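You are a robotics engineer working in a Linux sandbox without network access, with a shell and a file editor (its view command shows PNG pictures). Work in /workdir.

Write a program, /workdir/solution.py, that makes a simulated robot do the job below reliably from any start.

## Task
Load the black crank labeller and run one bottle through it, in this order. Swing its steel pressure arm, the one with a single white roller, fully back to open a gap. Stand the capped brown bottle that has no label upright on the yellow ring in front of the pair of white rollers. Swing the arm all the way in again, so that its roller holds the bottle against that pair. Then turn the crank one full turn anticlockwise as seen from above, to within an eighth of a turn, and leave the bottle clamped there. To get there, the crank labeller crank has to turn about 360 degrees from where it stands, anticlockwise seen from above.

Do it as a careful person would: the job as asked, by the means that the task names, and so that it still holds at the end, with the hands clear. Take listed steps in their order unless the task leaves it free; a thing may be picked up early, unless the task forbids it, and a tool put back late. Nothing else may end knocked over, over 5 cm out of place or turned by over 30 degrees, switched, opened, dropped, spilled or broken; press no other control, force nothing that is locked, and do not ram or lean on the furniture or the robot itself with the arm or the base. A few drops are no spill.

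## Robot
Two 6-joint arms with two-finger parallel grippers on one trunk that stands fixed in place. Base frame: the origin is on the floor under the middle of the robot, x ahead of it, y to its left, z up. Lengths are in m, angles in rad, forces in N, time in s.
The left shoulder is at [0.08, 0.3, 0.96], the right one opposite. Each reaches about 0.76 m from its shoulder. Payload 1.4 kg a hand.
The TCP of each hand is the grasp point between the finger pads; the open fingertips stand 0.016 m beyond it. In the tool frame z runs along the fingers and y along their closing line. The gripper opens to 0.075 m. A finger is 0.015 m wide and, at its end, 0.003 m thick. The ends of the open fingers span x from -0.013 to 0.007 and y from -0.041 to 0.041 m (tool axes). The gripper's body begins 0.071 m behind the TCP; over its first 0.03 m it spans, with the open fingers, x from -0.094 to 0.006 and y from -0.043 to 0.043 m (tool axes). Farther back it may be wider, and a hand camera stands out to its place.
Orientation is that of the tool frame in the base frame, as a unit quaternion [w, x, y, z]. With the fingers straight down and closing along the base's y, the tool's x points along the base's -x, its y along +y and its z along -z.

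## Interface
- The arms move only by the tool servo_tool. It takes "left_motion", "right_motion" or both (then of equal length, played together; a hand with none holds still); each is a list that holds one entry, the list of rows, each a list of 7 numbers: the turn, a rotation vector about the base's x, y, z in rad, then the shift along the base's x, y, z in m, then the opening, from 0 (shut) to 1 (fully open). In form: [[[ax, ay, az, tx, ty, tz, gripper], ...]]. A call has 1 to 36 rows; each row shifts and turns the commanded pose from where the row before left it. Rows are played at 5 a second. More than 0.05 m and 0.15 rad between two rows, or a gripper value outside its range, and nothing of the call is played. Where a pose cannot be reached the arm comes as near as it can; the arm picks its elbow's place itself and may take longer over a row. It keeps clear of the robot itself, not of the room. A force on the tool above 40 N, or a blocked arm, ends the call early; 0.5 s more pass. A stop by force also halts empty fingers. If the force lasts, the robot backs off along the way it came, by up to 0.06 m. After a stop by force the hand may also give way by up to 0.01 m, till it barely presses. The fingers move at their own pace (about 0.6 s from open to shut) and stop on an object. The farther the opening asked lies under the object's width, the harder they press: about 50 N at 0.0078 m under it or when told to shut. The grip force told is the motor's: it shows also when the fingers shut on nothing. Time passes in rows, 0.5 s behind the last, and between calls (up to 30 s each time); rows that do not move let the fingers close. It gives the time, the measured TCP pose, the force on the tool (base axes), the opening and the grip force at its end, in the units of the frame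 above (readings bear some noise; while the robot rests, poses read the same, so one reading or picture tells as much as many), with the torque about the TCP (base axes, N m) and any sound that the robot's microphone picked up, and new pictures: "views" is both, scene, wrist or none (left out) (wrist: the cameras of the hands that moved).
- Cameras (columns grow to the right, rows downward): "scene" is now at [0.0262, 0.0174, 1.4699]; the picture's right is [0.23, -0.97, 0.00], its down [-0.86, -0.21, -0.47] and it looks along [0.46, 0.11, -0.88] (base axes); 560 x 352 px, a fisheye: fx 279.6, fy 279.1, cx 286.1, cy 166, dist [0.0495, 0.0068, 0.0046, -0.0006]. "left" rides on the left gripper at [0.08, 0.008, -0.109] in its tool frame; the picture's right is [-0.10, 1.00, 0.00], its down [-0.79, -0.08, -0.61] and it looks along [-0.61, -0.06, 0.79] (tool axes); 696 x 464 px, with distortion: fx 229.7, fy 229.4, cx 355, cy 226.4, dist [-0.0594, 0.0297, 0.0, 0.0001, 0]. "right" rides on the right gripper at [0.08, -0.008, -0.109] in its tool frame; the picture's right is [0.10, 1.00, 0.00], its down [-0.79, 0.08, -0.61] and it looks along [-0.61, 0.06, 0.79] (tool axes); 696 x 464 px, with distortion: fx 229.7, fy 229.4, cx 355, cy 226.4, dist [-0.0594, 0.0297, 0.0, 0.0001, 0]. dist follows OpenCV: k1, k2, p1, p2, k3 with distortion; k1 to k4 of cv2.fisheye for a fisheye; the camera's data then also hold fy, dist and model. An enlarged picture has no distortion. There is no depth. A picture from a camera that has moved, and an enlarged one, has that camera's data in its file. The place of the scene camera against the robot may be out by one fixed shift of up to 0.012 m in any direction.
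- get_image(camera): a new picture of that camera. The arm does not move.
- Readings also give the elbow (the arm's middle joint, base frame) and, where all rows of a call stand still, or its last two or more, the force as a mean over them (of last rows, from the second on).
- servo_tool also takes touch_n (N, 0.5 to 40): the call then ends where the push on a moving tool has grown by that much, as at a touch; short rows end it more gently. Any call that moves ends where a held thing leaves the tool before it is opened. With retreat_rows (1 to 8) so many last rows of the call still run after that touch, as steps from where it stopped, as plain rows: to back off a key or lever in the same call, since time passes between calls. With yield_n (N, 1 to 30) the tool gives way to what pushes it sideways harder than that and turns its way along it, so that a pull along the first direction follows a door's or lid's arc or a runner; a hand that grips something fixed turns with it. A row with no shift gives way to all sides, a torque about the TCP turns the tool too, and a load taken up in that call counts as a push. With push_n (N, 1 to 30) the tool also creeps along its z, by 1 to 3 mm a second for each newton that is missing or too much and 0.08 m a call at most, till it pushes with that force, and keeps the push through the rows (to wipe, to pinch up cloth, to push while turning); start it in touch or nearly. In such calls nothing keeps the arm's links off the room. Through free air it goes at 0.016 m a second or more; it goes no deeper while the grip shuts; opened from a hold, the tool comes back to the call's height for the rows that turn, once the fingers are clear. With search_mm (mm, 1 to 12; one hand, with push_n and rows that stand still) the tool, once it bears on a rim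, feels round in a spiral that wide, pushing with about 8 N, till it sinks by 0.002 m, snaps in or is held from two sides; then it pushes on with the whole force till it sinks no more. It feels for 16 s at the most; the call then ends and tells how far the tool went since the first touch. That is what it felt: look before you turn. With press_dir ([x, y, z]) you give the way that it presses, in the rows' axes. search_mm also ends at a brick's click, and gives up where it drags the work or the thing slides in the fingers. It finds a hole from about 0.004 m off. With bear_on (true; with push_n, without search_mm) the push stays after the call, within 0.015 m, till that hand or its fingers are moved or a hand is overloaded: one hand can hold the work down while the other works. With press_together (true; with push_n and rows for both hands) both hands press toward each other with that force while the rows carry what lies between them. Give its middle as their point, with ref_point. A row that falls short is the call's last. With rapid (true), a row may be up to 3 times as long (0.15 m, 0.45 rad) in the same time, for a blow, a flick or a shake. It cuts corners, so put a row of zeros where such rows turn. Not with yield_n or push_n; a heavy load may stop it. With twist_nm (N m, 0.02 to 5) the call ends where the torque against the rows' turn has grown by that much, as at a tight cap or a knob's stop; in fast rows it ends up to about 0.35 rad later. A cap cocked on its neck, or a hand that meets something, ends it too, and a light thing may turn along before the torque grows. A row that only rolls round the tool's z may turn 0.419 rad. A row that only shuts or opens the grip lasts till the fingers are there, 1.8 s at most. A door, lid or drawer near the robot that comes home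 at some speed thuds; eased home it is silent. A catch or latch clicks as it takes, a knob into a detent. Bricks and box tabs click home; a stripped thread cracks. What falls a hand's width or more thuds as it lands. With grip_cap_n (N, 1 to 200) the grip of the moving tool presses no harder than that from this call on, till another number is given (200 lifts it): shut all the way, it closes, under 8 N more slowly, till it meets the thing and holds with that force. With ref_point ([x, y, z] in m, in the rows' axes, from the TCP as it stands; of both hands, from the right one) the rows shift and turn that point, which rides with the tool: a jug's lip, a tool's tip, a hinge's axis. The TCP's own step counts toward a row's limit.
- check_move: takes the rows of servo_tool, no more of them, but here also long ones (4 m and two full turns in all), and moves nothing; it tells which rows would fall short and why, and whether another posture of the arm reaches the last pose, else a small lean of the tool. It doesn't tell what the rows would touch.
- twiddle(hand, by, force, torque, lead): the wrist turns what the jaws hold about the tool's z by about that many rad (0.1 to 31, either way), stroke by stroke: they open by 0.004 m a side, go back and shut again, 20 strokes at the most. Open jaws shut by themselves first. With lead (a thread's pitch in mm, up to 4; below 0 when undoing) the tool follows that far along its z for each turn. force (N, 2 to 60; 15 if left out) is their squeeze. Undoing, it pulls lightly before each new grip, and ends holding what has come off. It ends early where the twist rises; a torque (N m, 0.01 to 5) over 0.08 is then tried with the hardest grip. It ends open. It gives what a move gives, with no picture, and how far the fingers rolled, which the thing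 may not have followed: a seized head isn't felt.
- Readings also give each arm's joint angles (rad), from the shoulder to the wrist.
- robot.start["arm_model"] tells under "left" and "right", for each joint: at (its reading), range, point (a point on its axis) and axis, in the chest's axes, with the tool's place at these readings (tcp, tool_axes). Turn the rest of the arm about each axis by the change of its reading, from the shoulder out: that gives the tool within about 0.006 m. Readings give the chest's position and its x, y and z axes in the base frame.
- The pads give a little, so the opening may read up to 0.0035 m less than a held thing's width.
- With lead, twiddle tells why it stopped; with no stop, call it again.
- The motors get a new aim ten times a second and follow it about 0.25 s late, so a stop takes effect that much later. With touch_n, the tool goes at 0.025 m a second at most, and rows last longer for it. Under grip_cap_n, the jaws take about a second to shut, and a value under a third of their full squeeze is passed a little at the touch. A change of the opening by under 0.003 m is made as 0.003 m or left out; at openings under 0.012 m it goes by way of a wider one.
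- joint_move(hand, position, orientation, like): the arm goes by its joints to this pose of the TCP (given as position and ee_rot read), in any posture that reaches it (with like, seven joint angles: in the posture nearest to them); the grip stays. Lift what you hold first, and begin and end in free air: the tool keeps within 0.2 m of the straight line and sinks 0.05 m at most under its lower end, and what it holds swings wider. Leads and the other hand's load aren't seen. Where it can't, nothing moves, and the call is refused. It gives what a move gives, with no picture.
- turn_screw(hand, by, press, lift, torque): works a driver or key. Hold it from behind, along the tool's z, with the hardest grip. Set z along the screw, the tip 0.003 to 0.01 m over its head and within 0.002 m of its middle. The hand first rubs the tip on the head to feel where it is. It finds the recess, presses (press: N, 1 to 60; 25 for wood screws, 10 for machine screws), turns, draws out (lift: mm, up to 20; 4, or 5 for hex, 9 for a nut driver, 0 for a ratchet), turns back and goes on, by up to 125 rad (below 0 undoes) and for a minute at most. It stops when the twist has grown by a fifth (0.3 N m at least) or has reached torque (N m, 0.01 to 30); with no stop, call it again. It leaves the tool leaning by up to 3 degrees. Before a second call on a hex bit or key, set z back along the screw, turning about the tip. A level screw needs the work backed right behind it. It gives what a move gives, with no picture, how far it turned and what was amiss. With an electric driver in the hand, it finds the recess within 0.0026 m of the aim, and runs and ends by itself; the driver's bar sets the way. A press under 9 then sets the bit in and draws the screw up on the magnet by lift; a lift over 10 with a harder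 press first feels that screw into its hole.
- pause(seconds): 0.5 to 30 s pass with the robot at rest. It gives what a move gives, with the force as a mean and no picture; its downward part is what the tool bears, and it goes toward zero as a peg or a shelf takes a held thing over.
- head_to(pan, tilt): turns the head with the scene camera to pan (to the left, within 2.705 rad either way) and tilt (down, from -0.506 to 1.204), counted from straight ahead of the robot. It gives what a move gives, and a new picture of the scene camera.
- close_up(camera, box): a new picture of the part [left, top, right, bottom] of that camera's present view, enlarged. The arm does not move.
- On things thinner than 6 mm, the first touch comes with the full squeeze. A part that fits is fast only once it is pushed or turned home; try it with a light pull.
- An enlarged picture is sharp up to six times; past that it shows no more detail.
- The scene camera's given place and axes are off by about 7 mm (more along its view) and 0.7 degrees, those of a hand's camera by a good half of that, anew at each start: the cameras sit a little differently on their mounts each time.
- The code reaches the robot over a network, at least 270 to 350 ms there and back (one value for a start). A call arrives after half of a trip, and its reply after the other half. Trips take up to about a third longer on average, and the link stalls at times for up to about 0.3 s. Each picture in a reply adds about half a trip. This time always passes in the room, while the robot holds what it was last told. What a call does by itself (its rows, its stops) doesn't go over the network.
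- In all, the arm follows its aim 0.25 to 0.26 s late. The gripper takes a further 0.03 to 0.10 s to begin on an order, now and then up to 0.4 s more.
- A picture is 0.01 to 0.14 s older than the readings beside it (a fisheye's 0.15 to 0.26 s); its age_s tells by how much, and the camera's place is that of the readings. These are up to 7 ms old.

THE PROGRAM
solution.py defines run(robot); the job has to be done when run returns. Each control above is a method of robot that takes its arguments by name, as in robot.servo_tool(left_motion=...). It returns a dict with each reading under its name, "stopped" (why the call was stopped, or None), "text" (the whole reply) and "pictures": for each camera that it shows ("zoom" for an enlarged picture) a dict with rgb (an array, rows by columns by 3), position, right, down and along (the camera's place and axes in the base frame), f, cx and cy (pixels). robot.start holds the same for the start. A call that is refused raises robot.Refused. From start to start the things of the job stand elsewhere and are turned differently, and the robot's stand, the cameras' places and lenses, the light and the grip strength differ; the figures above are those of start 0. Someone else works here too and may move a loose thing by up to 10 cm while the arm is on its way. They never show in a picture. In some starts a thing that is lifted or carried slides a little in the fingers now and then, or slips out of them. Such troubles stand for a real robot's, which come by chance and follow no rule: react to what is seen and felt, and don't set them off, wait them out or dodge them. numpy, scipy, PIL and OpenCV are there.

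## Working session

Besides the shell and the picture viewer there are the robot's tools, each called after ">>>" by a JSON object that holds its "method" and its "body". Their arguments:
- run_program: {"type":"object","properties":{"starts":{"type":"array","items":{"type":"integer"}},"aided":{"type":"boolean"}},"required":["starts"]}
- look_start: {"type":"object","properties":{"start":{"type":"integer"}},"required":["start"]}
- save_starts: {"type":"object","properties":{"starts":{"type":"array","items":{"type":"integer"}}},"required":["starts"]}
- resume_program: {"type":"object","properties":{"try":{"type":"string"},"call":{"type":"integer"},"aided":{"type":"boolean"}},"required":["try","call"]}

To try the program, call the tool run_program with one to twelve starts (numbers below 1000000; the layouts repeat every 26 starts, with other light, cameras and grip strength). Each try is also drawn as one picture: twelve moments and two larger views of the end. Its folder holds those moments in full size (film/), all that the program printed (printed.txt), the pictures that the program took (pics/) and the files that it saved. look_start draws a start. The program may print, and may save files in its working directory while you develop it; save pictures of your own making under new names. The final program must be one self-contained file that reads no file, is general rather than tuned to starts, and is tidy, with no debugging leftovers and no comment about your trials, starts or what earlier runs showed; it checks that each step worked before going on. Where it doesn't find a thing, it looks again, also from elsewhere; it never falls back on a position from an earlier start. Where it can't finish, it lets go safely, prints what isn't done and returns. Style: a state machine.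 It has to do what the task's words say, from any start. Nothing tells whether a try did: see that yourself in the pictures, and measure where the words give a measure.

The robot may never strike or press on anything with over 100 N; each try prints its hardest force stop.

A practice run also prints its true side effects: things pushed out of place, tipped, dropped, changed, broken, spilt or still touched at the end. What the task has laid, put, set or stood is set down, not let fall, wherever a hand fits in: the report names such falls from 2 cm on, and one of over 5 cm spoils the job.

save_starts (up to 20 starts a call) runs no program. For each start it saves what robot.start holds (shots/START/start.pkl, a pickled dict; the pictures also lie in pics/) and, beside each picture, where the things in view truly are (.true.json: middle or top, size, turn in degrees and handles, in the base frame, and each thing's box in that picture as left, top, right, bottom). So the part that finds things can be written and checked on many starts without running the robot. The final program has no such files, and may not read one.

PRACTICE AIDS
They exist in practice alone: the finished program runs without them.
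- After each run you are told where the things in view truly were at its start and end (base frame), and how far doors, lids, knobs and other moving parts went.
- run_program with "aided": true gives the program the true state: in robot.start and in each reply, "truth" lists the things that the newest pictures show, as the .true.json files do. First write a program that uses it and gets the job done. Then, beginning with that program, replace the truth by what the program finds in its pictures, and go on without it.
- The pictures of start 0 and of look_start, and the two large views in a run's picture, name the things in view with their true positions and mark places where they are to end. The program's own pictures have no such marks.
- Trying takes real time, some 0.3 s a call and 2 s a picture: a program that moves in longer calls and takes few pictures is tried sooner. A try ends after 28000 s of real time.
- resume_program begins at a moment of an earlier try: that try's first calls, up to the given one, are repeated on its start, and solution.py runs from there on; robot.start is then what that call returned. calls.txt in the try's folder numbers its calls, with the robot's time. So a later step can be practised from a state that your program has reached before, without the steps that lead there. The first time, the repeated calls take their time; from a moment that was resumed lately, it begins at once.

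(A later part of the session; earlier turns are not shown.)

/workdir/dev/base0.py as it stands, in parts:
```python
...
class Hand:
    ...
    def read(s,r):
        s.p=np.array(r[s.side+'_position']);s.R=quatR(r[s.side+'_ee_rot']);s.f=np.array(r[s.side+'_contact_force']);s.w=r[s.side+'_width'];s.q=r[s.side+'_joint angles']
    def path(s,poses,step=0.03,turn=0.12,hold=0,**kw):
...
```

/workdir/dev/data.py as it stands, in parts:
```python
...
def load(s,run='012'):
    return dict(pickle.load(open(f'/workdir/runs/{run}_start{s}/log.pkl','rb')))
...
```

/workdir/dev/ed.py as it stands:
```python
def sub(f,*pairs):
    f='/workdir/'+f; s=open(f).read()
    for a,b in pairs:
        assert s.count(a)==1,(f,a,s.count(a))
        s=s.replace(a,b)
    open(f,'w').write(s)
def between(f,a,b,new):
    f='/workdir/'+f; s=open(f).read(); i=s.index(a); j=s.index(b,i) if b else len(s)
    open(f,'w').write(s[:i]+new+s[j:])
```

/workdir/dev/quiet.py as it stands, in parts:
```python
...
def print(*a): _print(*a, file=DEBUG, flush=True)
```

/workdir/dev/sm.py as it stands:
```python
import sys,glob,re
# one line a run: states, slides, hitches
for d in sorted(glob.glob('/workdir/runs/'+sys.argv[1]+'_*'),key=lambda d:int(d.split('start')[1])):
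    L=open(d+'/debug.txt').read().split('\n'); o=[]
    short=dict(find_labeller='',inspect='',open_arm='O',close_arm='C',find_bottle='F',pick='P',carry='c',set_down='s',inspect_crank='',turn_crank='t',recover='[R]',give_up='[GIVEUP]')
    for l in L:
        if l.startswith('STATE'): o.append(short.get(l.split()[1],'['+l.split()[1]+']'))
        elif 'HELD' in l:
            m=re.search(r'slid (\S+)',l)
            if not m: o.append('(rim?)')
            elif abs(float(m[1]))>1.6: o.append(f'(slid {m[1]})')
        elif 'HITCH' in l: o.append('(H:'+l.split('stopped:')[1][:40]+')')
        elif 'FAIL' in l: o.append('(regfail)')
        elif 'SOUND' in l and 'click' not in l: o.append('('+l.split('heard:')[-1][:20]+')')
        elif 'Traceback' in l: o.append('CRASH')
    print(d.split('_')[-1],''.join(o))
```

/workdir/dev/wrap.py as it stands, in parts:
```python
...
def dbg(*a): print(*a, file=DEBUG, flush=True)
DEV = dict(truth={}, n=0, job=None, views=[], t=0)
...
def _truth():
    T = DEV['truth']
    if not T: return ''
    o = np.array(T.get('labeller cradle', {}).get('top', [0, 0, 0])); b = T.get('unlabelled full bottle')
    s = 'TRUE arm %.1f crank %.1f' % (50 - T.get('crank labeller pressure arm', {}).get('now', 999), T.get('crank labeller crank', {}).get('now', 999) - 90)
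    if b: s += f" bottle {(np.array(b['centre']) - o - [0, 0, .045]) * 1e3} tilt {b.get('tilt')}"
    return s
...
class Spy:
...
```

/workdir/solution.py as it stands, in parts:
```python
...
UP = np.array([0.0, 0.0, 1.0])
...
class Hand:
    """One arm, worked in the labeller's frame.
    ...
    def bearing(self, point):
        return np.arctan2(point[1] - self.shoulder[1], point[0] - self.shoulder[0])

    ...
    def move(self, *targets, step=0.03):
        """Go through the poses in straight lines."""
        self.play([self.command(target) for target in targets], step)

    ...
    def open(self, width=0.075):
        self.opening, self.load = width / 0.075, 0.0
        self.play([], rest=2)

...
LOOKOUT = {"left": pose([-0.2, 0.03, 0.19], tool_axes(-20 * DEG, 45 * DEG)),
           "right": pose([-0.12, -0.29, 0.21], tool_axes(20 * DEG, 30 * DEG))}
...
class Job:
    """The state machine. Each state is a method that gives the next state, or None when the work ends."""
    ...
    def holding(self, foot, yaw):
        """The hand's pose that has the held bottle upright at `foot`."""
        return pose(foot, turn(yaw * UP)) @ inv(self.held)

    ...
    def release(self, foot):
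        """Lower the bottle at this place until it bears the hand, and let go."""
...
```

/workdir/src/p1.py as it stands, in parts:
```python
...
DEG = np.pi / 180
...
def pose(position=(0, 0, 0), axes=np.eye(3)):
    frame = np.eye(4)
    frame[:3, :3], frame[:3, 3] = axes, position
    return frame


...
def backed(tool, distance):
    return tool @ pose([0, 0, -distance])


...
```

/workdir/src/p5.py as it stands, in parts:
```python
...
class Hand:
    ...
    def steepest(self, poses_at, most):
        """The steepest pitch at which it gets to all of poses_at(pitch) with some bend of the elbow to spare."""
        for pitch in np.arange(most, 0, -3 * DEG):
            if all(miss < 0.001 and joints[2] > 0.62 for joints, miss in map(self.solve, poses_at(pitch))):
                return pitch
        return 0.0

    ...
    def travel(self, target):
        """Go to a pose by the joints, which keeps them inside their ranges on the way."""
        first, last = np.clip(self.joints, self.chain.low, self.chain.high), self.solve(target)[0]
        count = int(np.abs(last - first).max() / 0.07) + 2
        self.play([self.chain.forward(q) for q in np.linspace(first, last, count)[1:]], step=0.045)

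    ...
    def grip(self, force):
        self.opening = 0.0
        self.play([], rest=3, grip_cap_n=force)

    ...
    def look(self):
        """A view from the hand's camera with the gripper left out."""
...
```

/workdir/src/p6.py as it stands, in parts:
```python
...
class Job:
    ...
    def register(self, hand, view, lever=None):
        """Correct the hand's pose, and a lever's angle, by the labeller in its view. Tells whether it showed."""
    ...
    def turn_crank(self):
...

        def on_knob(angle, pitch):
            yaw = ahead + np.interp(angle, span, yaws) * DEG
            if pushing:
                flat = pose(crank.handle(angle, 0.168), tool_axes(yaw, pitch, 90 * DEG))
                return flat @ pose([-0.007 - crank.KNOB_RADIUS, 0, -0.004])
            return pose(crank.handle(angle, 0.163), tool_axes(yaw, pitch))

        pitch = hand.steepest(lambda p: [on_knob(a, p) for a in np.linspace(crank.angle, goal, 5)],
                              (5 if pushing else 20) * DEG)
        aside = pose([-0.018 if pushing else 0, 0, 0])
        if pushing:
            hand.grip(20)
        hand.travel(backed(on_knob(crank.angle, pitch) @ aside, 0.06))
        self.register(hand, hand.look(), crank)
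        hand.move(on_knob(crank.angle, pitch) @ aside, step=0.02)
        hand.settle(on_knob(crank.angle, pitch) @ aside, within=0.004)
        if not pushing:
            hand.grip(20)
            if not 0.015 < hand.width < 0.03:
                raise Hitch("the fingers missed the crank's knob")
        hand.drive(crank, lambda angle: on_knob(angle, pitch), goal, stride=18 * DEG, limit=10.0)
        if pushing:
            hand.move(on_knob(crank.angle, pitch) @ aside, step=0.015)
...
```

```bash
cd /workdir && python - <<'E'
import sys; sys.path.insert(0,'dev')
from ed import *
sub('src/p6.py',('''        pitch = hand.steepest(lambda p: [on_knob(a, p) for a in np.linspace(crank.angle, goal, 5)],
                              (5 if pushing else 20) * DEG)
        aside = pose([-0.018 if pushing else 0, 0, 0])
        if pushing:
            hand.grip(20)
        hand.travel(backed(on_knob(crank.angle, pitch) @ aside, 0.06))
        self.register(hand, hand.look(), crank)
''','''        def best_pitch():
            return hand.steepest(lambda pitch: [on_knob(angle, pitch) for angle in np.linspace(crank.angle, goal, 5)],
                                 (5 if pushing else 20) * DEG)

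        aside = pose([-0.018 if pushing else 0, 0, 0])
        if pushing:
            hand.grip(20)
        hand.travel(backed(on_knob(crank.angle, best_pitch()) @ aside, 0.06))
        self.register(hand, hand.look(), crank)
        pitch = best_pitch()
'''))
E
python dev/sm.py 018; for s in 100 101 102 103 104 105 106 107; do grep STANDING runs/018_start$s/debug.txt | grep -o '\[.*\]\|None' | tr '\n' ' '; echo; done
```

```text
start100 OFPcsCtttttt
start101 OFPcsCttttt
start102 OFPcsCttttt
start103 OFPcsCtttttt
start104 OFPcsCtttttt
start105 OFPcsCttttt
start106 OFPcsCtttttt
start107 OFPcsCtttttt
None None [-232.1 -279.1  -29.4] [-231.3 -282.3  -25.3] [-231.3 -282.2  -23.9] [-230.3 -281.6  -23.5] [-1.5 -0.7  0.1] [-0.6  1.1  0.2] [0.1 0.9 0.2] 
None None [-219.9 -270.7  -29.8] [-220.6 -271.9  -26.3] [-219.4 -272.6  -25.1] [-219.1 -272.1  -24.5] [-1.5 -2.5  0.1] [0.  1.2 0.2] [-0.2  1.4  0.1] 
None None [-227.5 -291.6  -29.9] [-229.9 -291.3  -25.4] [-227.7 -295.7  -27.6] [-230.2 -291.9  -23.3] [-1.3  0.3 -0.1] [-0.5  1.4  0.3] [2.3 0.3 0.2] 
None None [-223.2 -294.2  -30.4] [-225.1 -295.5  -25.6] [-224.4 -297.8  -25.7] [-225.1 -295.6  -23.5] [-0.8  0.4  0.2] [-0.3  1.3  0.1] [-0.4  1.1  0.2] 
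None None [-204.9 -280.3  -30.3] [-205.8 -280.8  -26.4] [-205.6 -281.6  -25.4] [-205.4 -281.3  -24.6] [-1.2 -0.5  0.3] [-0.1  0.7  0.2] [-0.   1.1  0.2] 
None None [-199.5 -280.2  -30.3] [-201.  -282.2  -25.8] [-200.9 -282.3  -24.5] [-200.4 -282.5  -23.9] [-1.3  0.3  0.1] [-0.4  1.4  0.3] [-0.7  1.5  0.1] 
None None [-218.5 -284.5  -29.2] [-220.2 -285.8  -25.7] [-220.  -286.   -24.2] [-219.7 -286.6  -24. ] [-2.  -0.5  0.2] [-1.7  1.2  0.1] [-0.4  0.9  0.1] 
None None [-238.6 -281.4  -30.3] [-240.1 -281.   -28. ] [-236.  -285.   -29.9] [-238.9 -281.7  -25.9] [ 0.2 -0.  -0.1] [0.5 1.  0. ] [1.2 1.  0.1] 
```

View /workdir/runs/018_start103/film.png

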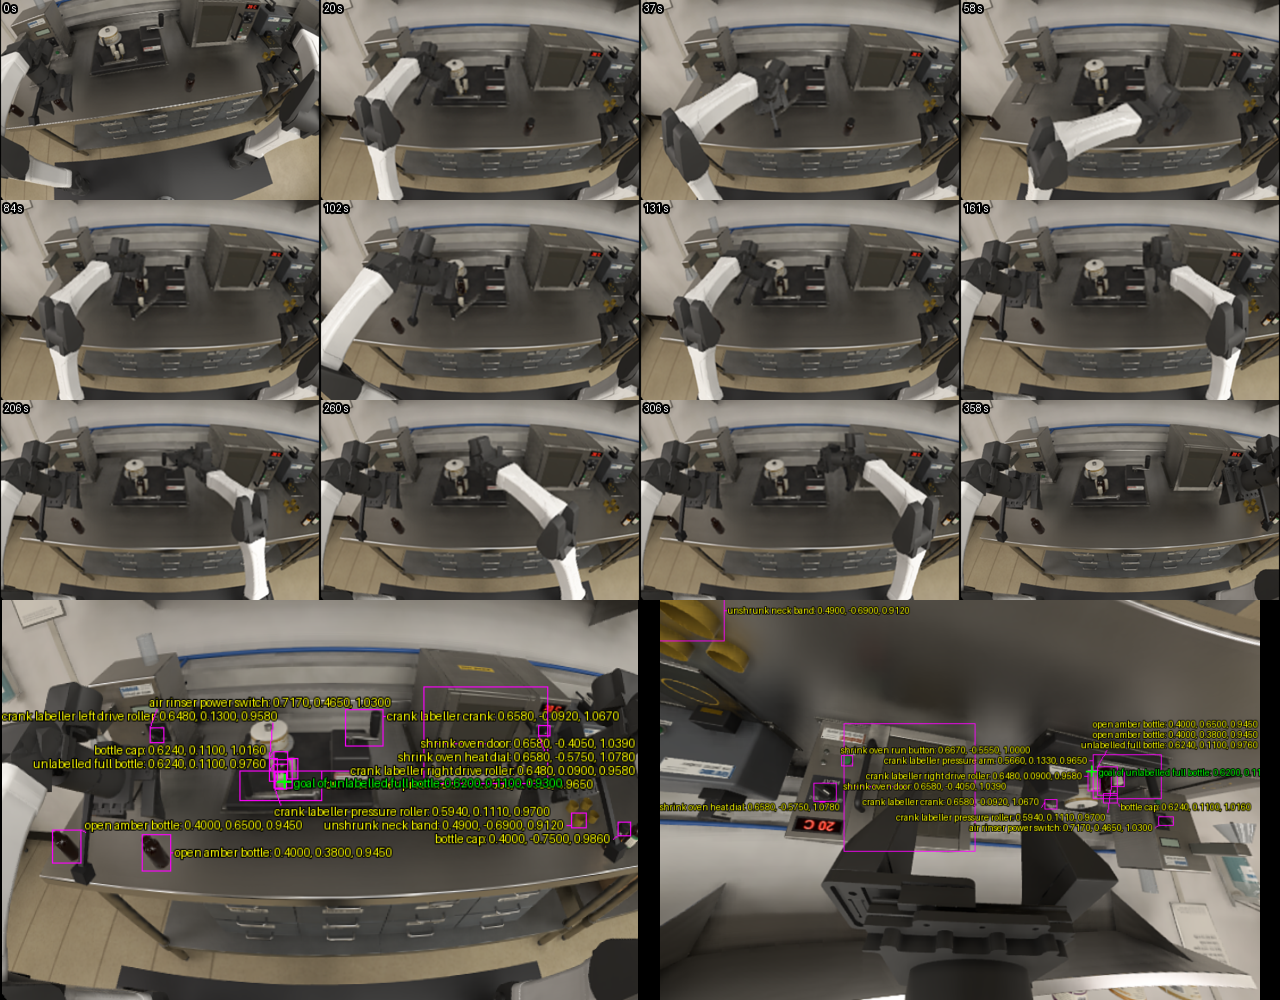

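```bash
cd /workdir && cat > dev/inject.py <<'E'


# ---- dev fault injection (aided practice only); the case is chosen by the bottle's true turn
CASES = {158: ('move', .055, -.084), 46: ('move', .1, 0), 130: ('move', 0, .1), -57: ('move', -.04, -.09),
         105: ('slip', 2, .5), -168: ('slip', 3, .75), -25: ('slip', 4, .9), -22: ('slip', 3, .2), -113: ('slip', 1, .6), -108: ('slip', 3, .55)}
_run = run
def run(robot):
    b = next(t for t in robot.start['truth'] if t['name'] == 'unlabelled full bottle')
    case = CASES[round(next(v for k, v in b.items() if 'turn' in k or 'yaw' in k))]; dbg('CASE', case); S = dict(done=False, moves=0)
    Job.inspect_crank = lambda self: None
    if case[0] == 'move':
        carry, steep = Job.carry, Hand.steepest
        Hand.steepest = lambda self, f, most: steep(self, f, most if S['done'] else (16 if case[2] < -.05 else 34) * DEG)
        def carry2(self):
            if S['done']: return carry(self)
            S['done'] = True; h = self.left; old = self.bottle.copy(); new = old + [case[1], case[2], 0]; yaw = h.bearing(new)
            h.move(pose(.025 * UP) @ h.now, self.holding(new + .02 * UP, yaw), step=.02)
            hold = self.holding; self.holding = lambda f, y: hold(f, yaw)
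            self.release(new); del self.holding
            h.travel(LOOKOUT['left']); self.bottle = old; dbg('MOVED', _truth())
            return self.pick
        Job.carry = carry2
    else:
        call = Spy.__getattr__
        def get(s, n):
            f = call(s, n)
            def g(**k):
                j = DEV['job']; rows = k.get('left_motion', [[]])[0]
                if j.held is not None and len(rows) > 1 and not S['done']:
                    S['moves'] += 1
                    if S['moves'] == case[1]:
                        S['done'] = True; i = min(int(case[2] * len(rows)), len(rows) - 2); rows = [list(r) for r in rows] + [rows[-1]] * 4
                        for r in rows[i:i + 2]: r[6] = .55
                        k['left_motion'] = [rows]; dbg('SLIP at row', i, len(rows))
                return f(**k)
            return g
        Spy.__getattr__ = get
    _run(robot)
E
python - <<'E'
import json,glob
print([t for t in json.load(open(glob.glob('/workdir/shots/1/pics/*scene*.true.json')[0] if glob.glob('/workdir/shots/1/pics/*scene*.true.json') else glob.glob('/workdir/shots/1/**/*.true.json',recursive=True)[0])) if 'unlabelled' in str(t)][:1])
E
cat > dev/build.sh <<'E'
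#!/bin/bash
# build.sh [dev|inject]
cd /workdir; cat src/p[1-6].py > solution.py
[ -n "$1" ] && cat dev/wrap.py >> solution.py
[ "$1" = inject ] && cat dev/inject.py >> solution.py
python -c "import ast;ast.parse(open('solution.py').read())" && wc -l solution.py
E
dev/build.sh inject
```

```text
[]
1158 solution.py
```

```bash
cd /workdir && f=$(find shots/1 -name '*scene*true.json' | head -1); python -c "
import json,sys; d=json.load(open('$f')); print(type(d), list(d)[:5] if isinstance(d,dict) else ''); s=json.dumps(d); i=s.index('unlabelled full'); print(s[i-20:i+330])"
```

```text
<class 'dict'> ['time_s', 'things']
37, 92]}, {"name": "unlabelled full bottle", "centre": [0.42, -0.121, 0.945], "size": [0.039, 0.039, 0.091], "yaw": -107.0, "tilt": 0, "foot_top_z": [0.9, 0.991], "box": [306, 109, 324, 136]}, {"name": "labeller cradle", "top": [0.62, 0.16, 0.93], "size": [0.044, 0.044], "yaw": -90.0}, {"name": "crank labeller crank", "centre": [0.66, -0.043, 1.067
```

>>> {"method": "run_program", "body": {"starts": [25,0,15,16,21,23,19,14], "aided": true}}

```text
start 25: the program ran to its end; ended at 190 s after 99 calls; force stops 0; side effects: none; picture: runs/019_start25/film.png
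truly, at the start (base frame, m): crank labeller pressure arm middle [0.571, 0.133, 0.965], turned to 50.0 degrees (shut 0.0, open 50.0); unlabelled full bottle middle [0.396, -0.183, 0.945], turned 158.0 degrees; labeller cradle top [0.62, 0.11, 0.93], turned -90.0 degrees; crank labeller crank middle [0.66, -0.093, 1.067], turned to 0.0 degrees (shut 0.0, open 360.0); open amber bottle middle [0.4, 0.38, 0.945], turned 0.0 degrees; bottle cap middle [0.396, -0.183, 0.986], turned 158.0 degrees; bottle cap middle [0.4, -0.75, 0.986], turned 0.0 degrees; ginger syrup bottle middle [0.4, -0.75, 0.945], turned 0.0 degrees; crank labeller pressure roller middle [0.598, 0.11, 0.97], turned to -0.0 degrees (shut 0.0, open 360.0); open amber bottle middle [0.4, 0.65, 0.945], turned 0.0 degrees; crank labeller left drive roller middle [0.648, 0.13, 0.958], turned to 0.0 degrees (shut 0.0, open 360.0); unshrunk neck band middle [0.539, -0.697, 0.912], turned 0.0 degrees; bottle cap middle [0.4, -0.83, 0.986], turned 0.0 degrees; crank labeller right drive roller middle [0.648, 0.09, 0.958], turned to 0.0 degrees (shut 0.0, open 360.0); unshrunk neck band middle [0.498, -0.754, 0.912], turned 0.0 degrees; mint syrup bottle middle [0.4, -0.83, 0.945], turned 0.0 degrees
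truly, at the end (base frame, m): crank labeller pressure arm middle [0.566, 0.133, 0.965], turned to 47.4 degrees (shut 0.0, open 50.0); unlabelled full bottle middle [0.624, 0.11, 0.976], turned -178.0 degrees; labeller cradle top [0.62, 0.11, 0.93], turned -90.0 degrees; crank labeller crank middle [0.66, -0.093, 1.067], turned to 0.0 degrees (shut 0.0, open 360.0); open amber bottle middle [0.4, 0.38, 0.945], turned 0.0 degrees; shrink oven door middle [0.658, -0.405, 1.039], turned to 0.0 degrees (shut 0.0, open 120.0); crank labeller pressure roller middle [0.594, 0.111, 0.97], turned to 12.1 degrees (shut 0.0, open 360.0); bottle cap middle [0.624, 0.11, 1.016], turned -178.0 degrees; shrink oven heat dial middle [0.658, -0.575, 1.078], turned to -0.0 degrees (shut 0.0, open 120.0); crank labeller left drive roller middle [0.648, 0.13, 0.958], turned to -2.4 degrees (shut 0.0, open 360.0); shrink oven run button middle [0.667, -0.555, 1.0], slid to -0.0 (shut 0.0, open 0.004); open amber bottle middle [0.4, 0.65, 0.945], turned 0.0 degrees; crank labeller right drive roller middle [0.648, 0.09, 0.958], turned to -4.7 degrees (shut 0.0, open 360.0); air rinser power switch middle [0.717, 0.465, 1.03], turned to 0.0 degrees (shut 0.0, open 90.0); bottle cap middle [0.4, -0.75, 0.986], turned 0.0 degrees; unshrunk neck band middle [0.49, -0.69, 0.912], turned 0.0 degrees
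truly, parts that move: crank labeller pressure arm turns from 0 (shut) to 50 (open) degrees: 50 at the start, -0 to 50 on the way, 47.4 at the end; crank labeller crank turns from 0 (shut) to 360 (open) degrees: 0 at the start, 0 to 0 on the way, 0 at the end; crank labeller pressure roller turns from 0 (shut) to 360 (open) degrees: -0 at the start, -0 to 12.1 on the way, 12.1 at the end; crank labeller left drive roller turns from 0 (shut) to 360 (open) degrees: 0 at the start, -2.4 to 0 on the way, -2.4 at the end; crank labeller right drive roller turns from 0 (shut) to 360 (open) degrees: 0 at the start, -4.7 to 0 on the way, -4.7 at the end; crank labeller label reel turns from 0 (shut) to 360 (open) degrees: 0 at the start, 0 to 0 on the way, 0 at the end; air rinser power switch turns from 0 (shut) to 90 (open) degrees: 0 at the start, 0 to 0 on the way, 0 at the end; air rinser rinse button slides from 0 (shut) to 4 (open) mm: -0 at the start, -0 to -0 on the way, -0 at the end
Not done: turn the crank

start 0: the program ran to its end; ended at 185 s after 100 calls; force stops 0; side effects: none; picture: runs/019_start0/film.png
truly, at the start (base frame, m): crank labeller pressure arm middle [0.571, 0.183, 0.965], turned to 50.0 degrees (shut 0.0, open 50.0); unlabelled full bottle middle [0.414, -0.119, 0.945], turned 46.0 degrees; labeller cradle top [0.62, 0.16, 0.93], turned -90.0 degrees; crank labeller crank middle [0.66, -0.043, 1.067], turned to 0.0 degrees (shut 0.0, open 360.0); open amber bottle middle [0.4, 0.43, 0.945], turned 0.0 degrees; bottle cap middle [0.4, -0.7, 0.986], turned 0.0 degrees; ginger syrup bottle middle [0.4, -0.7, 0.945], turned 0.0 degrees; crank labeller pressure roller middle [0.598, 0.16, 0.97], turned to -0.0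 degrees (shut 0.0, open 360.0); unshrunk neck band middle [0.49, -0.64, 0.912], turned 0.0 degrees; bottle cap middle [0.4, -0.78, 0.986], turned 0.0 degrees; mint syrup bottle middle [0.4, -0.78, 0.945], turned 0.0 degrees; crank labeller left drive roller middle [0.648, 0.18, 0.958], turned to 0.0 degrees (shut 0.0, open 360.0); unshrunk neck band middle [0.539, -0.647, 0.912], turned 0.0 degrees; unshrunk neck band middle [0.498, -0.704, 0.912], turned 0.0 degrees; crank labeller right drive roller middle [0.648, 0.14, 0.958], turned to 0.0 degrees (shut 0.0, open 360.0); bottle cap middle [0.414, -0.119, 0.986], turned 46.0 degrees
truly, at the end (base frame, m): crank labeller pressure arm middle [0.566, 0.183, 0.965], turned to 47.3 degrees (shut 0.0, open 50.0); unlabelled full bottle middle [0.624, 0.16, 0.975], turned 70.0 degrees; labeller cradle top [0.62, 0.16, 0.93], turned -90.0 degrees; crank labeller crank middle [0.66, -0.043, 1.067], turned to 0.0 degrees (shut 0.0, open 360.0); open amber bottle middle [0.4, 0.43, 0.945], turned 0.0 degrees; shrink oven door middle [0.658, -0.355, 1.039], turned to 0.0 degrees (shut 0.0, open 120.0); crank labeller pressure roller middle [0.594, 0.161, 0.97], turned to 10.8 degrees (shut 0.0, open 360.0); bottle cap middle [0.624, 0.16, 1.016], turned 70.0 degrees; crank labeller left drive roller middle [0.648, 0.18, 0.958], turned to -1.5 degrees (shut 0.0, open 360.0); shrink oven heat dial middle [0.658, -0.525, 1.078], turned to -0.0 degrees (shut 0.0, open 120.0); open amber bottle middle [0.4, 0.7, 0.945], turned 0.0 degrees; crank labeller right drive roller middle [0.648, 0.14, 0.958], turned to -3.3 degrees (shut 0.0, open 360.0); shrink oven run button middle [0.667, -0.505, 1.0], slid to -0.0 (shut 0.0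, open 0.004); air rinser power switch middle [0.717, 0.515, 1.03], turned to 0.0 degrees (shut 0.0, open 90.0); bottle cap middle [0.4, -0.7, 0.986], turned 0.0 degrees; unshrunk neck band middle [0.49, -0.64, 0.912], turned 0.0 degrees
truly, parts that move: crank labeller pressure arm turns from 0 (shut) to 50 (open) degrees: 50 at the start, -0 to 50 on the way, 47.3 at the end; crank labeller crank turns from 0 (shut) to 360 (open) degrees: 0 at the start, 0 to 0 on the way, 0 at the end; crank labeller pressure roller turns from 0 (shut) to 360 (open) degrees: -0 at the start, -0 to 10.9 on the way, 10.8 at the end; crank labeller left drive roller turns from 0 (shut) to 360 (open) degrees: 0 at the start, -1.6 to 0 on the way, -1.5 at the end; crank labeller right drive roller turns from 0 (shut) to 360 (open) degrees: 0 at the start, -3.4 to 0 on the way, -3.3 at the end; crank labeller label reel turns from 0 (shut) to 360 (open) degrees: 0 at the start, 0 to 0 on the way, 0 at the end; air rinser power switch turns from 0 (shut) to 90 (open) degrees: 0 at the start, 0 to 0 on the way, 0 at the end; air rinser rinse button slides from 0 (shut) to 4 (open) mm: -0 at the start, -0 to -0 on the way, -0 at the end
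Not done: turn the crank

start 15: the program ran to its end; ended at 188 s after 97 calls; force stops 0; side effects: none; picture: runs/019_start15/film.png
truly, at the start (base frame, m): crank labeller pressure arm middle [0.571, 0.183, 0.965], turned to 50.0 degrees (shut 0.0, open 50.0); unlabelled full bottle middle [0.395, -0.114, 0.945], turned 130.0 degrees; labeller cradle top [0.62, 0.16, 0.93], turned -90.0 degrees; crank labeller crank middle [0.66, -0.043, 1.067], turned to 0.0 degrees (shut 0.0, open 360.0); open amber bottle middle [0.39, 0.43, 0.945], turned 0.0 degrees; bottle cap middle [0.4, -0.7, 0.986], turned 0.0 degrees; ginger syrup bottle middle [0.4, -0.7, 0.945], turned 0.0 degrees; crank labeller pressure roller middle [0.598, 0.16, 0.97], turned to -0.0 degrees (shut 0.0, open 360.0); unshrunk neck band middle [0.49, -0.64, 0.912], turned 0.0 degrees; bottle cap middle [0.4, -0.78, 0.986], turned 0.0 degrees; mint syrup bottle middle [0.4, -0.78, 0.945], turned 0.0 degrees; crank labeller left drive roller middle [0.648, 0.18, 0.958], turned to 0.0 degrees (shut 0.0, open 360.0); unshrunk neck band middle [0.539, -0.647, 0.912], turned 0.0 degrees; bottle cap middle [0.395, -0.114, 0.986], turned 130.0 degrees; crank labeller right drive roller middle [0.648, 0.14, 0.958], turned to 0.0 degrees (shut 0.0, open 360.0); unshrunk neck band middle [0.547, -0.711, 0.912], turned 0.0 degrees
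truly, at the end (base frame, m): crank labeller pressure arm middle [0.566, 0.183, 0.965], turned to 47.5 degrees (shut 0.0, open 50.0); unlabelled full bottle middle [0.624, 0.16, 0.976], turned 144.0 degrees; labeller cradle top [0.62, 0.16, 0.93], turned -90.0 degrees; crank labeller crank middle [0.66, -0.043, 1.067], turned to 0.0 degrees (shut 0.0, open 360.0); open amber bottle middle [0.39, 0.43, 0.945], turned 0.0 degrees; shrink oven door middle [0.658, -0.355, 1.039], turned to 0.0 degrees (shut 0.0, open 120.0); crank labeller pressure roller middle [0.594, 0.161, 0.97], turned to 39.0 degrees (shut 0.0, open 360.0); bottle cap middle [0.624, 0.16, 1.016], turned 144.0 degrees; crank labeller left drive roller middle [0.648, 0.18, 0.958], turned to 1.5 degrees (shut 0.0, open 360.0); shrink oven heat dial middle [0.658, -0.525, 1.078], turned to -0.0 degrees (shut 0.0, open 120.0); open amber bottle middle [0.39, 0.7, 0.945], turned 0.0 degrees; shrink oven run button middle [0.667, -0.505, 1.0], slid to -0.0 (shut 0.0, open 0.004); crank labeller right drive roller middle [0.648, 0.14, 0.958], turned to -1.0 degrees (shut 0.0, open 360.0); air rinser power switch middle [0.717, 0.515, 1.03], turned to 0.0 degrees (shut 0.0, open 90.0); bottle cap middle [0.4, -0.7, 0.986], turned 0.0 degrees; unshrunk neck band middle [0.49, -0.64, 0.912], turned 0.0 degrees
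truly, parts that move: crank labeller pressure arm turns from 0 (shut) to 50 (open) degrees: 50 at the start, -0 to 50 on the way, 47.5 at the end; crank labeller crank turns from 0 (shut) to 360 (open) degrees: 0 at the start, 0 to 0 on the way, 0 at the end; crank labeller pressure roller turns from 0 (shut) to 360 (open) degrees: -0 at the start, -0 to 39 on the way, 39 at the end; crank labeller left drive roller turns from 0 (shut) to 360 (open) degrees: 0 at the start, 0 to 1.5 on the way, 1.5 at the end; crank labeller right drive roller turns from 0 (shut) to 360 (open) degrees: 0 at the start, -1.3 to 0 on the way, -1 at the end; crank labeller label reel turns from 0 (shut) to 360 (open) degrees: 0 at the start, 0 to 0 on the way, 0 at the end; air rinser power switch turns from 0 (shut) to 90 (open) degrees: 0 at the start, 0 to 0 on the way, 0 at the end; air rinser rinse button slides from 0 (shut) to 4 (open) mm: -0 at the start, -0 to -0 on the way, -0 at the end
Not done: turn the crank

start 16: the program ran to its end; ended at 182 s after 90 calls; force stops 0; side effects: none; picture: runs/019_start16/film.png
truly, at the start (base frame, m): crank labeller pressure arm middle [0.571, 0.183, 0.965], turned to 50.0 degrees (shut 0.0, open 50.0); unlabelled full bottle middle [0.392, -0.136, 0.945], turned -57.0 degrees; labeller cradle top [0.62, 0.16, 0.93], turned -90.0 degrees; crank labeller crank middle [0.66, -0.043, 1.067], turned to 0.0 degrees (shut 0.0, open 360.0); open amber bottle middle [0.381, 0.43, 0.945], turned 0.0 degrees; bottle cap middle [0.4, -0.7, 0.986], turned 0.0 degrees; ginger syrup bottle middle [0.4, -0.7, 0.945], turned 0.0 degrees; crank labeller pressure roller middle [0.598, 0.16, 0.97], turned to -0.0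 degrees (shut 0.0, open 360.0); unshrunk neck band middle [0.49, -0.64, 0.912], turned 0.0 degrees; bottle cap middle [0.4, -0.78, 0.986], turned 0.0 degrees; bottle cap middle [0.392, -0.136, 0.986], turned -57.0 degrees; mint syrup bottle middle [0.4, -0.78, 0.945], turned 0.0 degrees; crank labeller left drive roller middle [0.648, 0.18, 0.958], turned to 0.0 degrees (shut 0.0, open 360.0); unshrunk neck band middle [0.539, -0.647, 0.912], turned 0.0 degrees; unshrunk neck band middle [0.498, -0.704, 0.912], turned 0.0 degrees; crank labeller right drive roller middle [0.648, 0.14, 0.958], turned to 0.0 degrees (shut 0.0, open 360.0)
truly, at the end (base frame, m): crank labeller pressure arm middle [0.566, 0.183, 0.965], turned to 47.5 degrees (shut 0.0, open 50.0); unlabelled full bottle middle [0.624, 0.16, 0.976], turned -34.0 degrees; labeller cradle top [0.62, 0.16, 0.93], turned -90.0 degrees; crank labeller crank middle [0.66, -0.043, 1.067], turned to 0.0 degrees (shut 0.0, open 360.0); open amber bottle middle [0.381, 0.43, 0.945], turned 0.0 degrees; shrink oven door middle [0.658, -0.355, 1.039], turned to 0.0 degrees (shut 0.0, open 120.0); crank labeller pressure roller middle [0.594, 0.161, 0.97], turned to 8.6 degrees (shut 0.0, open 360.0); bottle cap middle [0.624, 0.16, 1.016], turned -34.0 degrees; crank labeller left drive roller middle [0.648, 0.18, 0.958], turned to 0.0 degrees (shut 0.0, open 360.0); shrink oven heat dial middle [0.658, -0.525, 1.078], turned to 0.0 degrees (shut 0.0, open 120.0); open amber bottle middle [0.381, 0.7, 0.945], turned 0.0 degrees; crank labeller right drive roller middle [0.648, 0.14, 0.958], turned to 0.1 degrees (shut 0.0, open 360.0); shrink oven run button middle [0.667, -0.505, 1.0], slid to -0.0 (shut 0.0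, open 0.004); air rinser power switch middle [0.717, 0.515, 1.03], turned to 0.0 degrees (shut 0.0, open 90.0); air rinser rinse button middle [0.727, 0.515, 0.96], slid to -0.0 (shut 0.0, open 0.004); unshrunk neck band middle [0.49, -0.64, 0.912], turned 0.0 degrees
truly, parts that move: crank labeller pressure arm turns from 0 (shut) to 50 (open) degrees: 50 at the start, -0 to 50 on the way, 47.5 at the end; crank labeller crank turns from 0 (shut) to 360 (open) degrees: 0 at the start, 0 to 0 on the way, 0 at the end; crank labeller pressure roller turns from 0 (shut) to 360 (open) degrees: -0 at the start, -0 to 8.6 on the way, 8.6 at the end; crank labeller left drive roller turns from 0 (shut) to 360 (open) degrees: 0 at the start, -0.1 to 0 on the way, 0 at the end; crank labeller right drive roller turns from 0 (shut) to 360 (open) degrees: 0 at the start, 0 to 0.1 on the way, 0.1 at the end; crank labeller label reel turns from 0 (shut) to 360 (open) degrees: 0 at the start, 0 to 0 on the way, 0 at the end; air rinser power switch turns from 0 (shut) to 90 (open) degrees: 0 at the start, 0 to 0 on the way, 0 at the end; air rinser rinse button slides from 0 (shut) to 4 (open) mm: -0 at the start, -0 to -0 on the way, -0 at the end
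Not done: turn the crank

start 21: the program ran to its end; ended at 167 s after 93 calls; force stops 0; side effects: none; picture: runs/019_start21/film.png
truly, at the start (base frame, m): crank labeller pressure arm middle [0.571, 0.183, 0.965], turned to 50.0 degrees (shut 0.0, open 50.0); unlabelled full bottle middle [0.401, -0.124, 0.945], turned 105.0 degrees; labeller cradle top [0.62, 0.16, 0.93], turned -90.0 degrees; crank labeller crank middle [0.66, -0.043, 1.067], turned to 0.0 degrees (shut 0.0, open 360.0); open amber bottle middle [0.382, 0.43, 0.945], turned 0.0 degrees; bottle cap middle [0.4, -0.7, 0.986], turned 0.0 degrees; ginger syrup bottle middle [0.4, -0.7, 0.945], turned 0.0 degrees; crank labeller pressure roller middle [0.598, 0.16, 0.97], turned to -0.0 degrees (shut 0.0, open 360.0); unshrunk neck band middle [0.49, -0.64, 0.912], turned 0.0 degrees; bottle cap middle [0.4, -0.78, 0.986], turned 0.0 degrees; crank labeller left drive roller middle [0.648, 0.18, 0.958], turned to 0.0 degrees (shut 0.0, open 360.0); bottle cap middle [0.401, -0.124, 0.986], turned 105.0 degrees; mint syrup bottle middle [0.4, -0.78, 0.945], turned 0.0 degrees; unshrunk neck band middle [0.539, -0.647, 0.912], turned 0.0 degrees; unshrunk neck band middle [0.498, -0.704, 0.912], turned 0.0 degrees; crank labeller right drive roller middle [0.648, 0.14, 0.958], turned to 0.0 degrees (shut 0.0, open 360.0)
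truly, at the end (base frame, m): crank labeller pressure arm middle [0.566, 0.183, 0.965], turned to 47.5 degrees (shut 0.0, open 50.0); unlabelled full bottle middle [0.624, 0.16, 0.976], turned 122.0 degrees; labeller cradle top [0.62, 0.16, 0.93], turned -90.0 degrees; crank labeller crank middle [0.66, -0.043, 1.067], turned to 0.0 degrees (shut 0.0, open 360.0); open amber bottle middle [0.382, 0.43, 0.945], turned 0.0 degrees; shrink oven door middle [0.658, -0.355, 1.039], turned to 0.0 degrees (shut 0.0, open 120.0); crank labeller pressure roller middle [0.594, 0.161, 0.97], turned to 16.9 degrees (shut 0.0, open 360.0); bottle cap middle [0.624, 0.16, 1.016], turned 122.0 degrees; shrink oven heat dial middle [0.658, -0.525, 1.078], turned to -0.0 degrees (shut 0.0, open 120.0); crank labeller left drive roller middle [0.648, 0.18, 0.958], turned to 1.5 degrees (shut 0.0, open 360.0); open amber bottle middle [0.382, 0.7, 0.945], turned 0.0 degrees; shrink oven run button middle [0.667, -0.505, 1.0], slid to -0.0 (shut 0.0, open 0.004); crank labeller right drive roller middle [0.648, 0.14, 0.958], turned to 1.4 degrees (shut 0.0, open 360.0); air rinser power switch middle [0.717, 0.515, 1.03], turned to 0.0 degrees (shut 0.0, open 90.0); bottle cap middle [0.4, -0.7, 0.986], turned 0.0 degrees; unshrunk neck band middle [0.49, -0.64, 0.912], turned 0.0 degrees
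truly, parts that move: crank labeller pressure arm turns from 0 (shut) to 50 (open) degrees: 50 at the start, -0 to 50 on the way, 47.5 at the end; crank labeller crank turns from 0 (shut) to 360 (open) degrees: 0 at the start, 0 to 0 on the way, 0 at the end; crank labeller pressure roller turns from 0 (shut) to 360 (open) degrees: -0 at the start, -0 to 16.9 on the way, 16.9 at the end; crank labeller left drive roller turns from 0 (shut) to 360 (open) degrees: 0 at the start, 0 to 1.6 on the way, 1.5 at the end; crank labeller right drive roller turns from 0 (shut) to 360 (open) degrees: 0 at the start, 0 to 1.4 on the way, 1.4 at the end; crank labeller label reel turns from 0 (shut) to 360 (open) degrees: 0 at the start, 0 to 0 on the way, 0 at the end; air rinser power switch turns from 0 (shut) to 90 (open) degrees: 0 at the start, 0 to 0 on the way, 0 at the end; air rinser rinse button slides from 0 (shut) to 4 (open) mm: -0 at the start, -0 to -0 on the way, -0 at the end
Hitch: the bottle has slipped from the fingers
Not done: turn the crank

start 23: the program ran to its end; ended at 175 s after 99 calls; force stops 0; side effects: bottle l3 was dropped, not set down; unlabelled full bottle was let fall 5 cm into its place; picture: runs/019_start23/film.png
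truly, at the start (base frame, m): crank labeller pressure arm middle [0.571, 0.183, 0.965], turned to 50.0 degrees (shut 0.0, open 50.0); unlabelled full bottle middle [0.399, -0.11, 0.945], turned -168.0 degrees; labeller cradle top [0.62, 0.16, 0.93], turned -90.0 degrees; crank labeller crank middle [0.66, -0.043, 1.067], turned to 0.0 degrees (shut 0.0, open 360.0); open amber bottle middle [0.4, 0.449, 0.945], turned 0.0 degrees; bottle cap middle [0.4, -0.7, 0.986], turned 0.0 degrees; ginger syrup bottle middle [0.4, -0.7, 0.945], turned 0.0 degrees; crank labeller pressure roller middle [0.598, 0.16, 0.97], turned to -0.0 degrees (shut 0.0, open 360.0); unshrunk neck band middle [0.49, -0.64, 0.912], turned 0.0 degrees; bottle cap middle [0.4, -0.78, 0.986], turned 0.0 degrees; mint syrup bottle middle [0.4, -0.78, 0.945], turned 0.0 degrees; crank labeller left drive roller middle [0.648, 0.18, 0.958], turned to 0.0 degrees (shut 0.0, open 360.0); unshrunk neck band middle [0.539, -0.647, 0.912], turned 0.0 degrees; unshrunk neck band middle [0.498, -0.704, 0.912], turned 0.0 degrees; crank labeller right drive roller middle [0.648, 0.14, 0.958], turned to 0.0 degrees (shut 0.0, open 360.0); bottle cap middle [0.399, -0.11, 0.986], turned -168.0 degrees
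truly, at the end (base frame, m): crank labeller pressure arm middle [0.566, 0.183, 0.965], turned to 47.5 degrees (shut 0.0, open 50.0); unlabelled full bottle middle [0.624, 0.16, 0.976], turned -147.0 degrees; labeller cradle top [0.62, 0.16, 0.93], turned -90.0 degrees; crank labeller crank middle [0.66, -0.043, 1.067], turned to 0.0 degrees (shut 0.0, open 360.0); open amber bottle middle [0.4, 0.449, 0.945], turned 0.0 degrees; shrink oven door middle [0.658, -0.355, 1.039], turned to 0.0 degrees (shut 0.0, open 120.0); crank labeller pressure roller middle [0.594, 0.161, 0.97], turned to 19.8 degrees (shut 0.0, open 360.0); bottle cap middle [0.624, 0.16, 1.016], turned -147.0 degrees; crank labeller left drive roller middle [0.648, 0.18, 0.958], turned to -0.0 degrees (shut 0.0, open 360.0); shrink oven heat dial middle [0.658, -0.525, 1.078], turned to 0.0 degrees (shut 0.0, open 120.0); crank labeller right drive roller middle [0.648, 0.14, 0.958], turned to -0.8 degrees (shut 0.0, open 360.0); air rinser power switch middle [0.717, 0.515, 1.03], turned to 0.0 degrees (shut 0.0, open 90.0); open amber bottle middle [0.4, 0.719, 0.945], turned 0.0 degrees; shrink oven run button middle [0.667, -0.505, 1.0], slid to -0.0 (shut 0.0, open 0.004); air rinser rinse button middle [0.727, 0.515, 0.96], slid to -0.0 (shut 0.0, open 0.004); bottle cap middle [0.4, -0.7, 0.986], turned 0.0 degrees
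truly, parts that move: crank labeller pressure arm turns from 0 (shut) to 50 (open) degrees: 50 at the start, -0 to 50 on the way, 47.5 at the end; crank labeller crank turns from 0 (shut) to 360 (open) degrees: 0 at the start, 0 to 0 on the way, 0 at the end; crank labeller pressure roller turns from 0 (shut) to 360 (open) degrees: -0 at the start, -0 to 19.8 on the way, 19.8 at the end; crank labeller left drive roller turns from 0 (shut) to 360 (open) degrees: 0 at the start, 0 to 0 on the way, -0 at the end; crank labeller right drive roller turns from 0 (shut) to 360 (open) degrees: 0 at the start, -0.8 to 0 on the way, -0.8 at the end; crank labeller label reel turns from 0 (shut) to 360 (open) degrees: 0 at the start, 0 to 0 on the way, 0 at the end; air rinser power switch turns from 0 (shut) to 90 (open) degrees: 0 at the start, 0 to 0 on the way, 0 at the end; air rinser rinse button slides from 0 (shut) to 4 (open) mm: -0 at the start, -0 to -0 on the way, -0 at the end
Hitch: the bottle has slipped from the fingers
Not done: turn the crank

start 19: the program ran to its end; ended at 133 s after 70 calls; force stops 0; side effects: none; picture: runs/019_start19/film.png
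truly, at the start (base frame, m): crank labeller pressure arm middle [0.571, 0.183, 0.965], turned to 50.0 degrees (shut 0.0, open 50.0); unlabelled full bottle middle [0.413, -0.139, 0.945], turned -25.0 degrees; labeller cradle top [0.62, 0.16, 0.93], turned -90.0 degrees; crank labeller crank middle [0.66, -0.043, 1.067], turned to 0.0 degrees (shut 0.0, open 360.0); open amber bottle middle [0.4, 0.412, 0.945], turned 0.0 degrees; bottle cap middle [0.4, -0.7, 0.986], turned 0.0 degrees; ginger syrup bottle middle [0.4, -0.7, 0.945], turned 0.0 degrees; crank labeller pressure roller middle [0.598, 0.16, 0.97], turned to -0.0 degrees (shut 0.0, open 360.0); unshrunk neck band middle [0.49, -0.64, 0.912], turned 0.0 degrees; bottle cap middle [0.413, -0.139, 0.986], turned -25.0 degrees; bottle cap middle [0.4, -0.78, 0.986], turned 0.0 degrees; crank labeller left drive roller middle [0.648, 0.18, 0.958], turned to 0.0 degrees (shut 0.0, open 360.0); mint syrup bottle middle [0.4, -0.78, 0.945], turned 0.0 degrees; unshrunk neck band middle [0.539, -0.647, 0.912], turned 0.0 degrees; unshrunk neck band middle [0.498, -0.704, 0.912], turned 0.0 degrees; crank labeller right drive roller middle [0.648, 0.14, 0.958], turned to 0.0 degrees (shut 0.0, open 360.0)
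truly, at the end (base frame, m): crank labeller pressure arm middle [0.566, 0.183, 0.965], turned to 47.6 degrees (shut 0.0, open 50.0); unlabelled full bottle middle [0.624, 0.16, 0.976], turned -14.0 degrees; labeller cradle top [0.62, 0.16, 0.93], turned -90.0 degrees; crank labeller crank middle [0.66, -0.043, 1.067], turned to 0.0 degrees (shut 0.0, open 360.0); open amber bottle middle [0.4, 0.412, 0.945], turned 0.0 degrees; shrink oven door middle [0.658, -0.355, 1.039], turned to 0.0 degrees (shut 0.0, open 120.0); crank labeller pressure roller middle [0.594, 0.161, 0.97], turned to 62.2 degrees (shut 0.0, open 360.0); bottle cap middle [0.624, 0.16, 1.016], turned -14.0 degrees; open amber bottle middle [0.4, 0.682, 0.945], turned 0.0 degrees; shrink oven heat dial middle [0.658, -0.525, 1.078], turned to 0.0 degrees (shut 0.0, open 120.0); crank labeller left drive roller middle [0.648, 0.18, 0.958], turned to 1.5 degrees (shut 0.0, open 360.0); shrink oven run button middle [0.667, -0.505, 1.0], slid to -0.0 (shut 0.0, open 0.004); crank labeller right drive roller middle [0.648, 0.14, 0.958], turned to -3.0 degrees (shut 0.0, open 360.0); air rinser power switch middle [0.717, 0.515, 1.03], turned to 0.0 degrees (shut 0.0, open 90.0); bottle cap middle [0.4, -0.7, 0.986], turned 0.0 degrees; unshrunk neck band middle [0.49, -0.64, 0.912], turned 0.0 degrees
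truly, parts that move: crank labeller pressure arm turns from 0 (shut) to 50 (open) degrees: 50 at the start, -0 to 50 on the way, 47.6 at the end; crank labeller crank turns from 0 (shut) to 360 (open) degrees: 0 at the start, 0 to 0 on the way, 0 at the end; crank labeller pressure roller turns from 0 (shut) to 360 (open) degrees: -0 at the start, -0 to 62.3 on the way, 62.2 at the end; crank labeller left drive roller turns from 0 (shut) to 360 (open) degrees: 0 at the start, 0 to 1.5 on the way, 1.5 at the end; crank labeller right drive roller turns from 0 (shut) to 360 (open) degrees: 0 at the start, -4.6 to 0 on the way, -3 at the end; crank labeller label reel turns from 0 (shut) to 360 (open) degrees: 0 at the start, 0 to 0 on the way, 0 at the end; air rinser power switch turns from 0 (shut) to 90 (open) degrees: 0 at the start, 0 to 0 on the way, 0 at the end; air rinser rinse button slides from 0 (shut) to 4 (open) mm: -0 at the start, -0 to -0 on the way, -0 at the end
Hitch: the bottle has slipped from the fingers
Not done: turn the crank

start 14: the program ran to its end; ended at 118 s after 60 calls; force stops 0; side effects: bottle l3 tipped; bottle l3 was dropped, not set down; picture: runs/019_start14/film.png
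truly, at the start (base frame, m): crank labeller pressure arm middle [0.571, 0.183, 0.965], turned to 50.0 degrees (shut 0.0, open 50.0); unlabelled full bottle middle [0.415, -0.104, 0.945], turned -22.0 degrees; labeller cradle top [0.62, 0.16, 0.93], turned -90.0 degrees; crank labeller crank middle [0.66, -0.043, 1.067], turned to 0.0 degrees (shut 0.0, open 360.0); open amber bottle middle [0.4, 0.43, 0.945], turned 0.0 degrees; bottle cap middle [0.4, -0.7, 0.986], turned 0.0 degrees; ginger syrup bottle middle [0.4, -0.7, 0.945], turned 0.0 degrees; crank labeller pressure roller middle [0.598, 0.16, 0.97], turned to -0.0 degrees (shut 0.0, open 360.0); unshrunk neck band middle [0.49, -0.64, 0.912], turned 0.0 degrees; bottle cap middle [0.4, -0.78, 0.986], turned 0.0 degrees; crank labeller left drive roller middle [0.648, 0.18, 0.958], turned to 0.0 degrees (shut 0.0, open 360.0); mint syrup bottle middle [0.4, -0.78, 0.945], turned 0.0 degrees; unshrunk neck band middle [0.539, -0.647, 0.912], turned 0.0 degrees; unshrunk neck band middle [0.498, -0.704, 0.912], turned 0.0 degrees; crank labeller right drive roller middle [0.648, 0.14, 0.958], turned to 0.0 degrees (shut 0.0, open 360.0); bottle cap middle [0.415, -0.104, 0.986], turned -22.0 degrees
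truly, at the end (base frame, m): crank labeller pressure arm middle [0.488, 0.145, 0.965], turned to -0.0 degrees (shut 0.0, open 50.0); unlabelled full bottle middle [0.464, 0.097, 0.92], turned 42.0 degrees; labeller cradle top [0.62, 0.16, 0.93], turned -90.0 degrees; crank labeller crank middle [0.66, -0.043, 1.067], turned to 0.0 degrees (shut 0.0, open 360.0); open amber bottle middle [0.4, 0.43, 0.945], turned 0.0 degrees; bottle cap middle [0.4, -0.7, 0.986], turned 0.0 degrees; ginger syrup bottle middle [0.4, -0.7, 0.945], turned 0.0 degrees; crank labeller pressure roller middle [0.523, 0.151, 0.97], turned to 0.0 degrees (shut 0.0, open 360.0); bottle cap middle [0.437, 0.127, 0.92], turned 42.0 degrees; unshrunk neck band middle [0.49, -0.64, 0.912], turned 0.0 degrees; bottle cap middle [0.4, -0.78, 0.986], turned 0.0 degrees; mint syrup bottle middle [0.4, -0.78, 0.945], turned 0.0 degrees; unshrunk neck band middle [0.539, -0.647, 0.912], turned 0.0 degrees; unshrunk neck band middle [0.498, -0.704, 0.912], turned 0.0 degrees; crank labeller left drive roller middle [0.648, 0.18, 0.958], turned to 0.0 degrees (shut 0.0, open 360.0); open amber bottle middle [0.4, 0.7, 0.945], turned 0.0 degrees
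truly, parts that move: crank labeller pressure arm turns from 0 (shut) to 50 (open) degrees: 50 at the start, -0 to 50 on the way, -0 at the end; crank labeller crank turns from 0 (shut) to 360 (open) degrees: 0 at the start, 0 to 0 on the way, 0 at the end; crank labeller pressure roller turns from 0 (shut) to 360 (open) degrees: -0 at the start, -0 to -0 on the way, 0 at the end; crank labeller left drive roller turns from 0 (shut) to 360 (open) degrees: 0 at the start, 0 to 0 on the way, 0 at the end; crank labeller right drive roller turns from 0 (shut) to 360 (open) degrees: 0 at the start, 0 to 0 on the way, 0 at the end; crank labeller label reel turns from 0 (shut) to 360 (open) degrees: 0 at the start, 0 to 0 on the way, 0 at the end; air rinser power switch turns from 0 (shut) to 90 (open) degrees: 0 at the start, 0 to 0 on the way, 0 at the end; air rinser rinse button slides from 0 (shut) to 4 (open) mm: -0 at the start, -0 to -0 on the way, -0 at the end
Hitch: the bottle has slipped from the fingers
The bottle is nowhere to be seen standing.
Not done: stand the bottle on the ring; swing the pressure arm in; turn the crank
```

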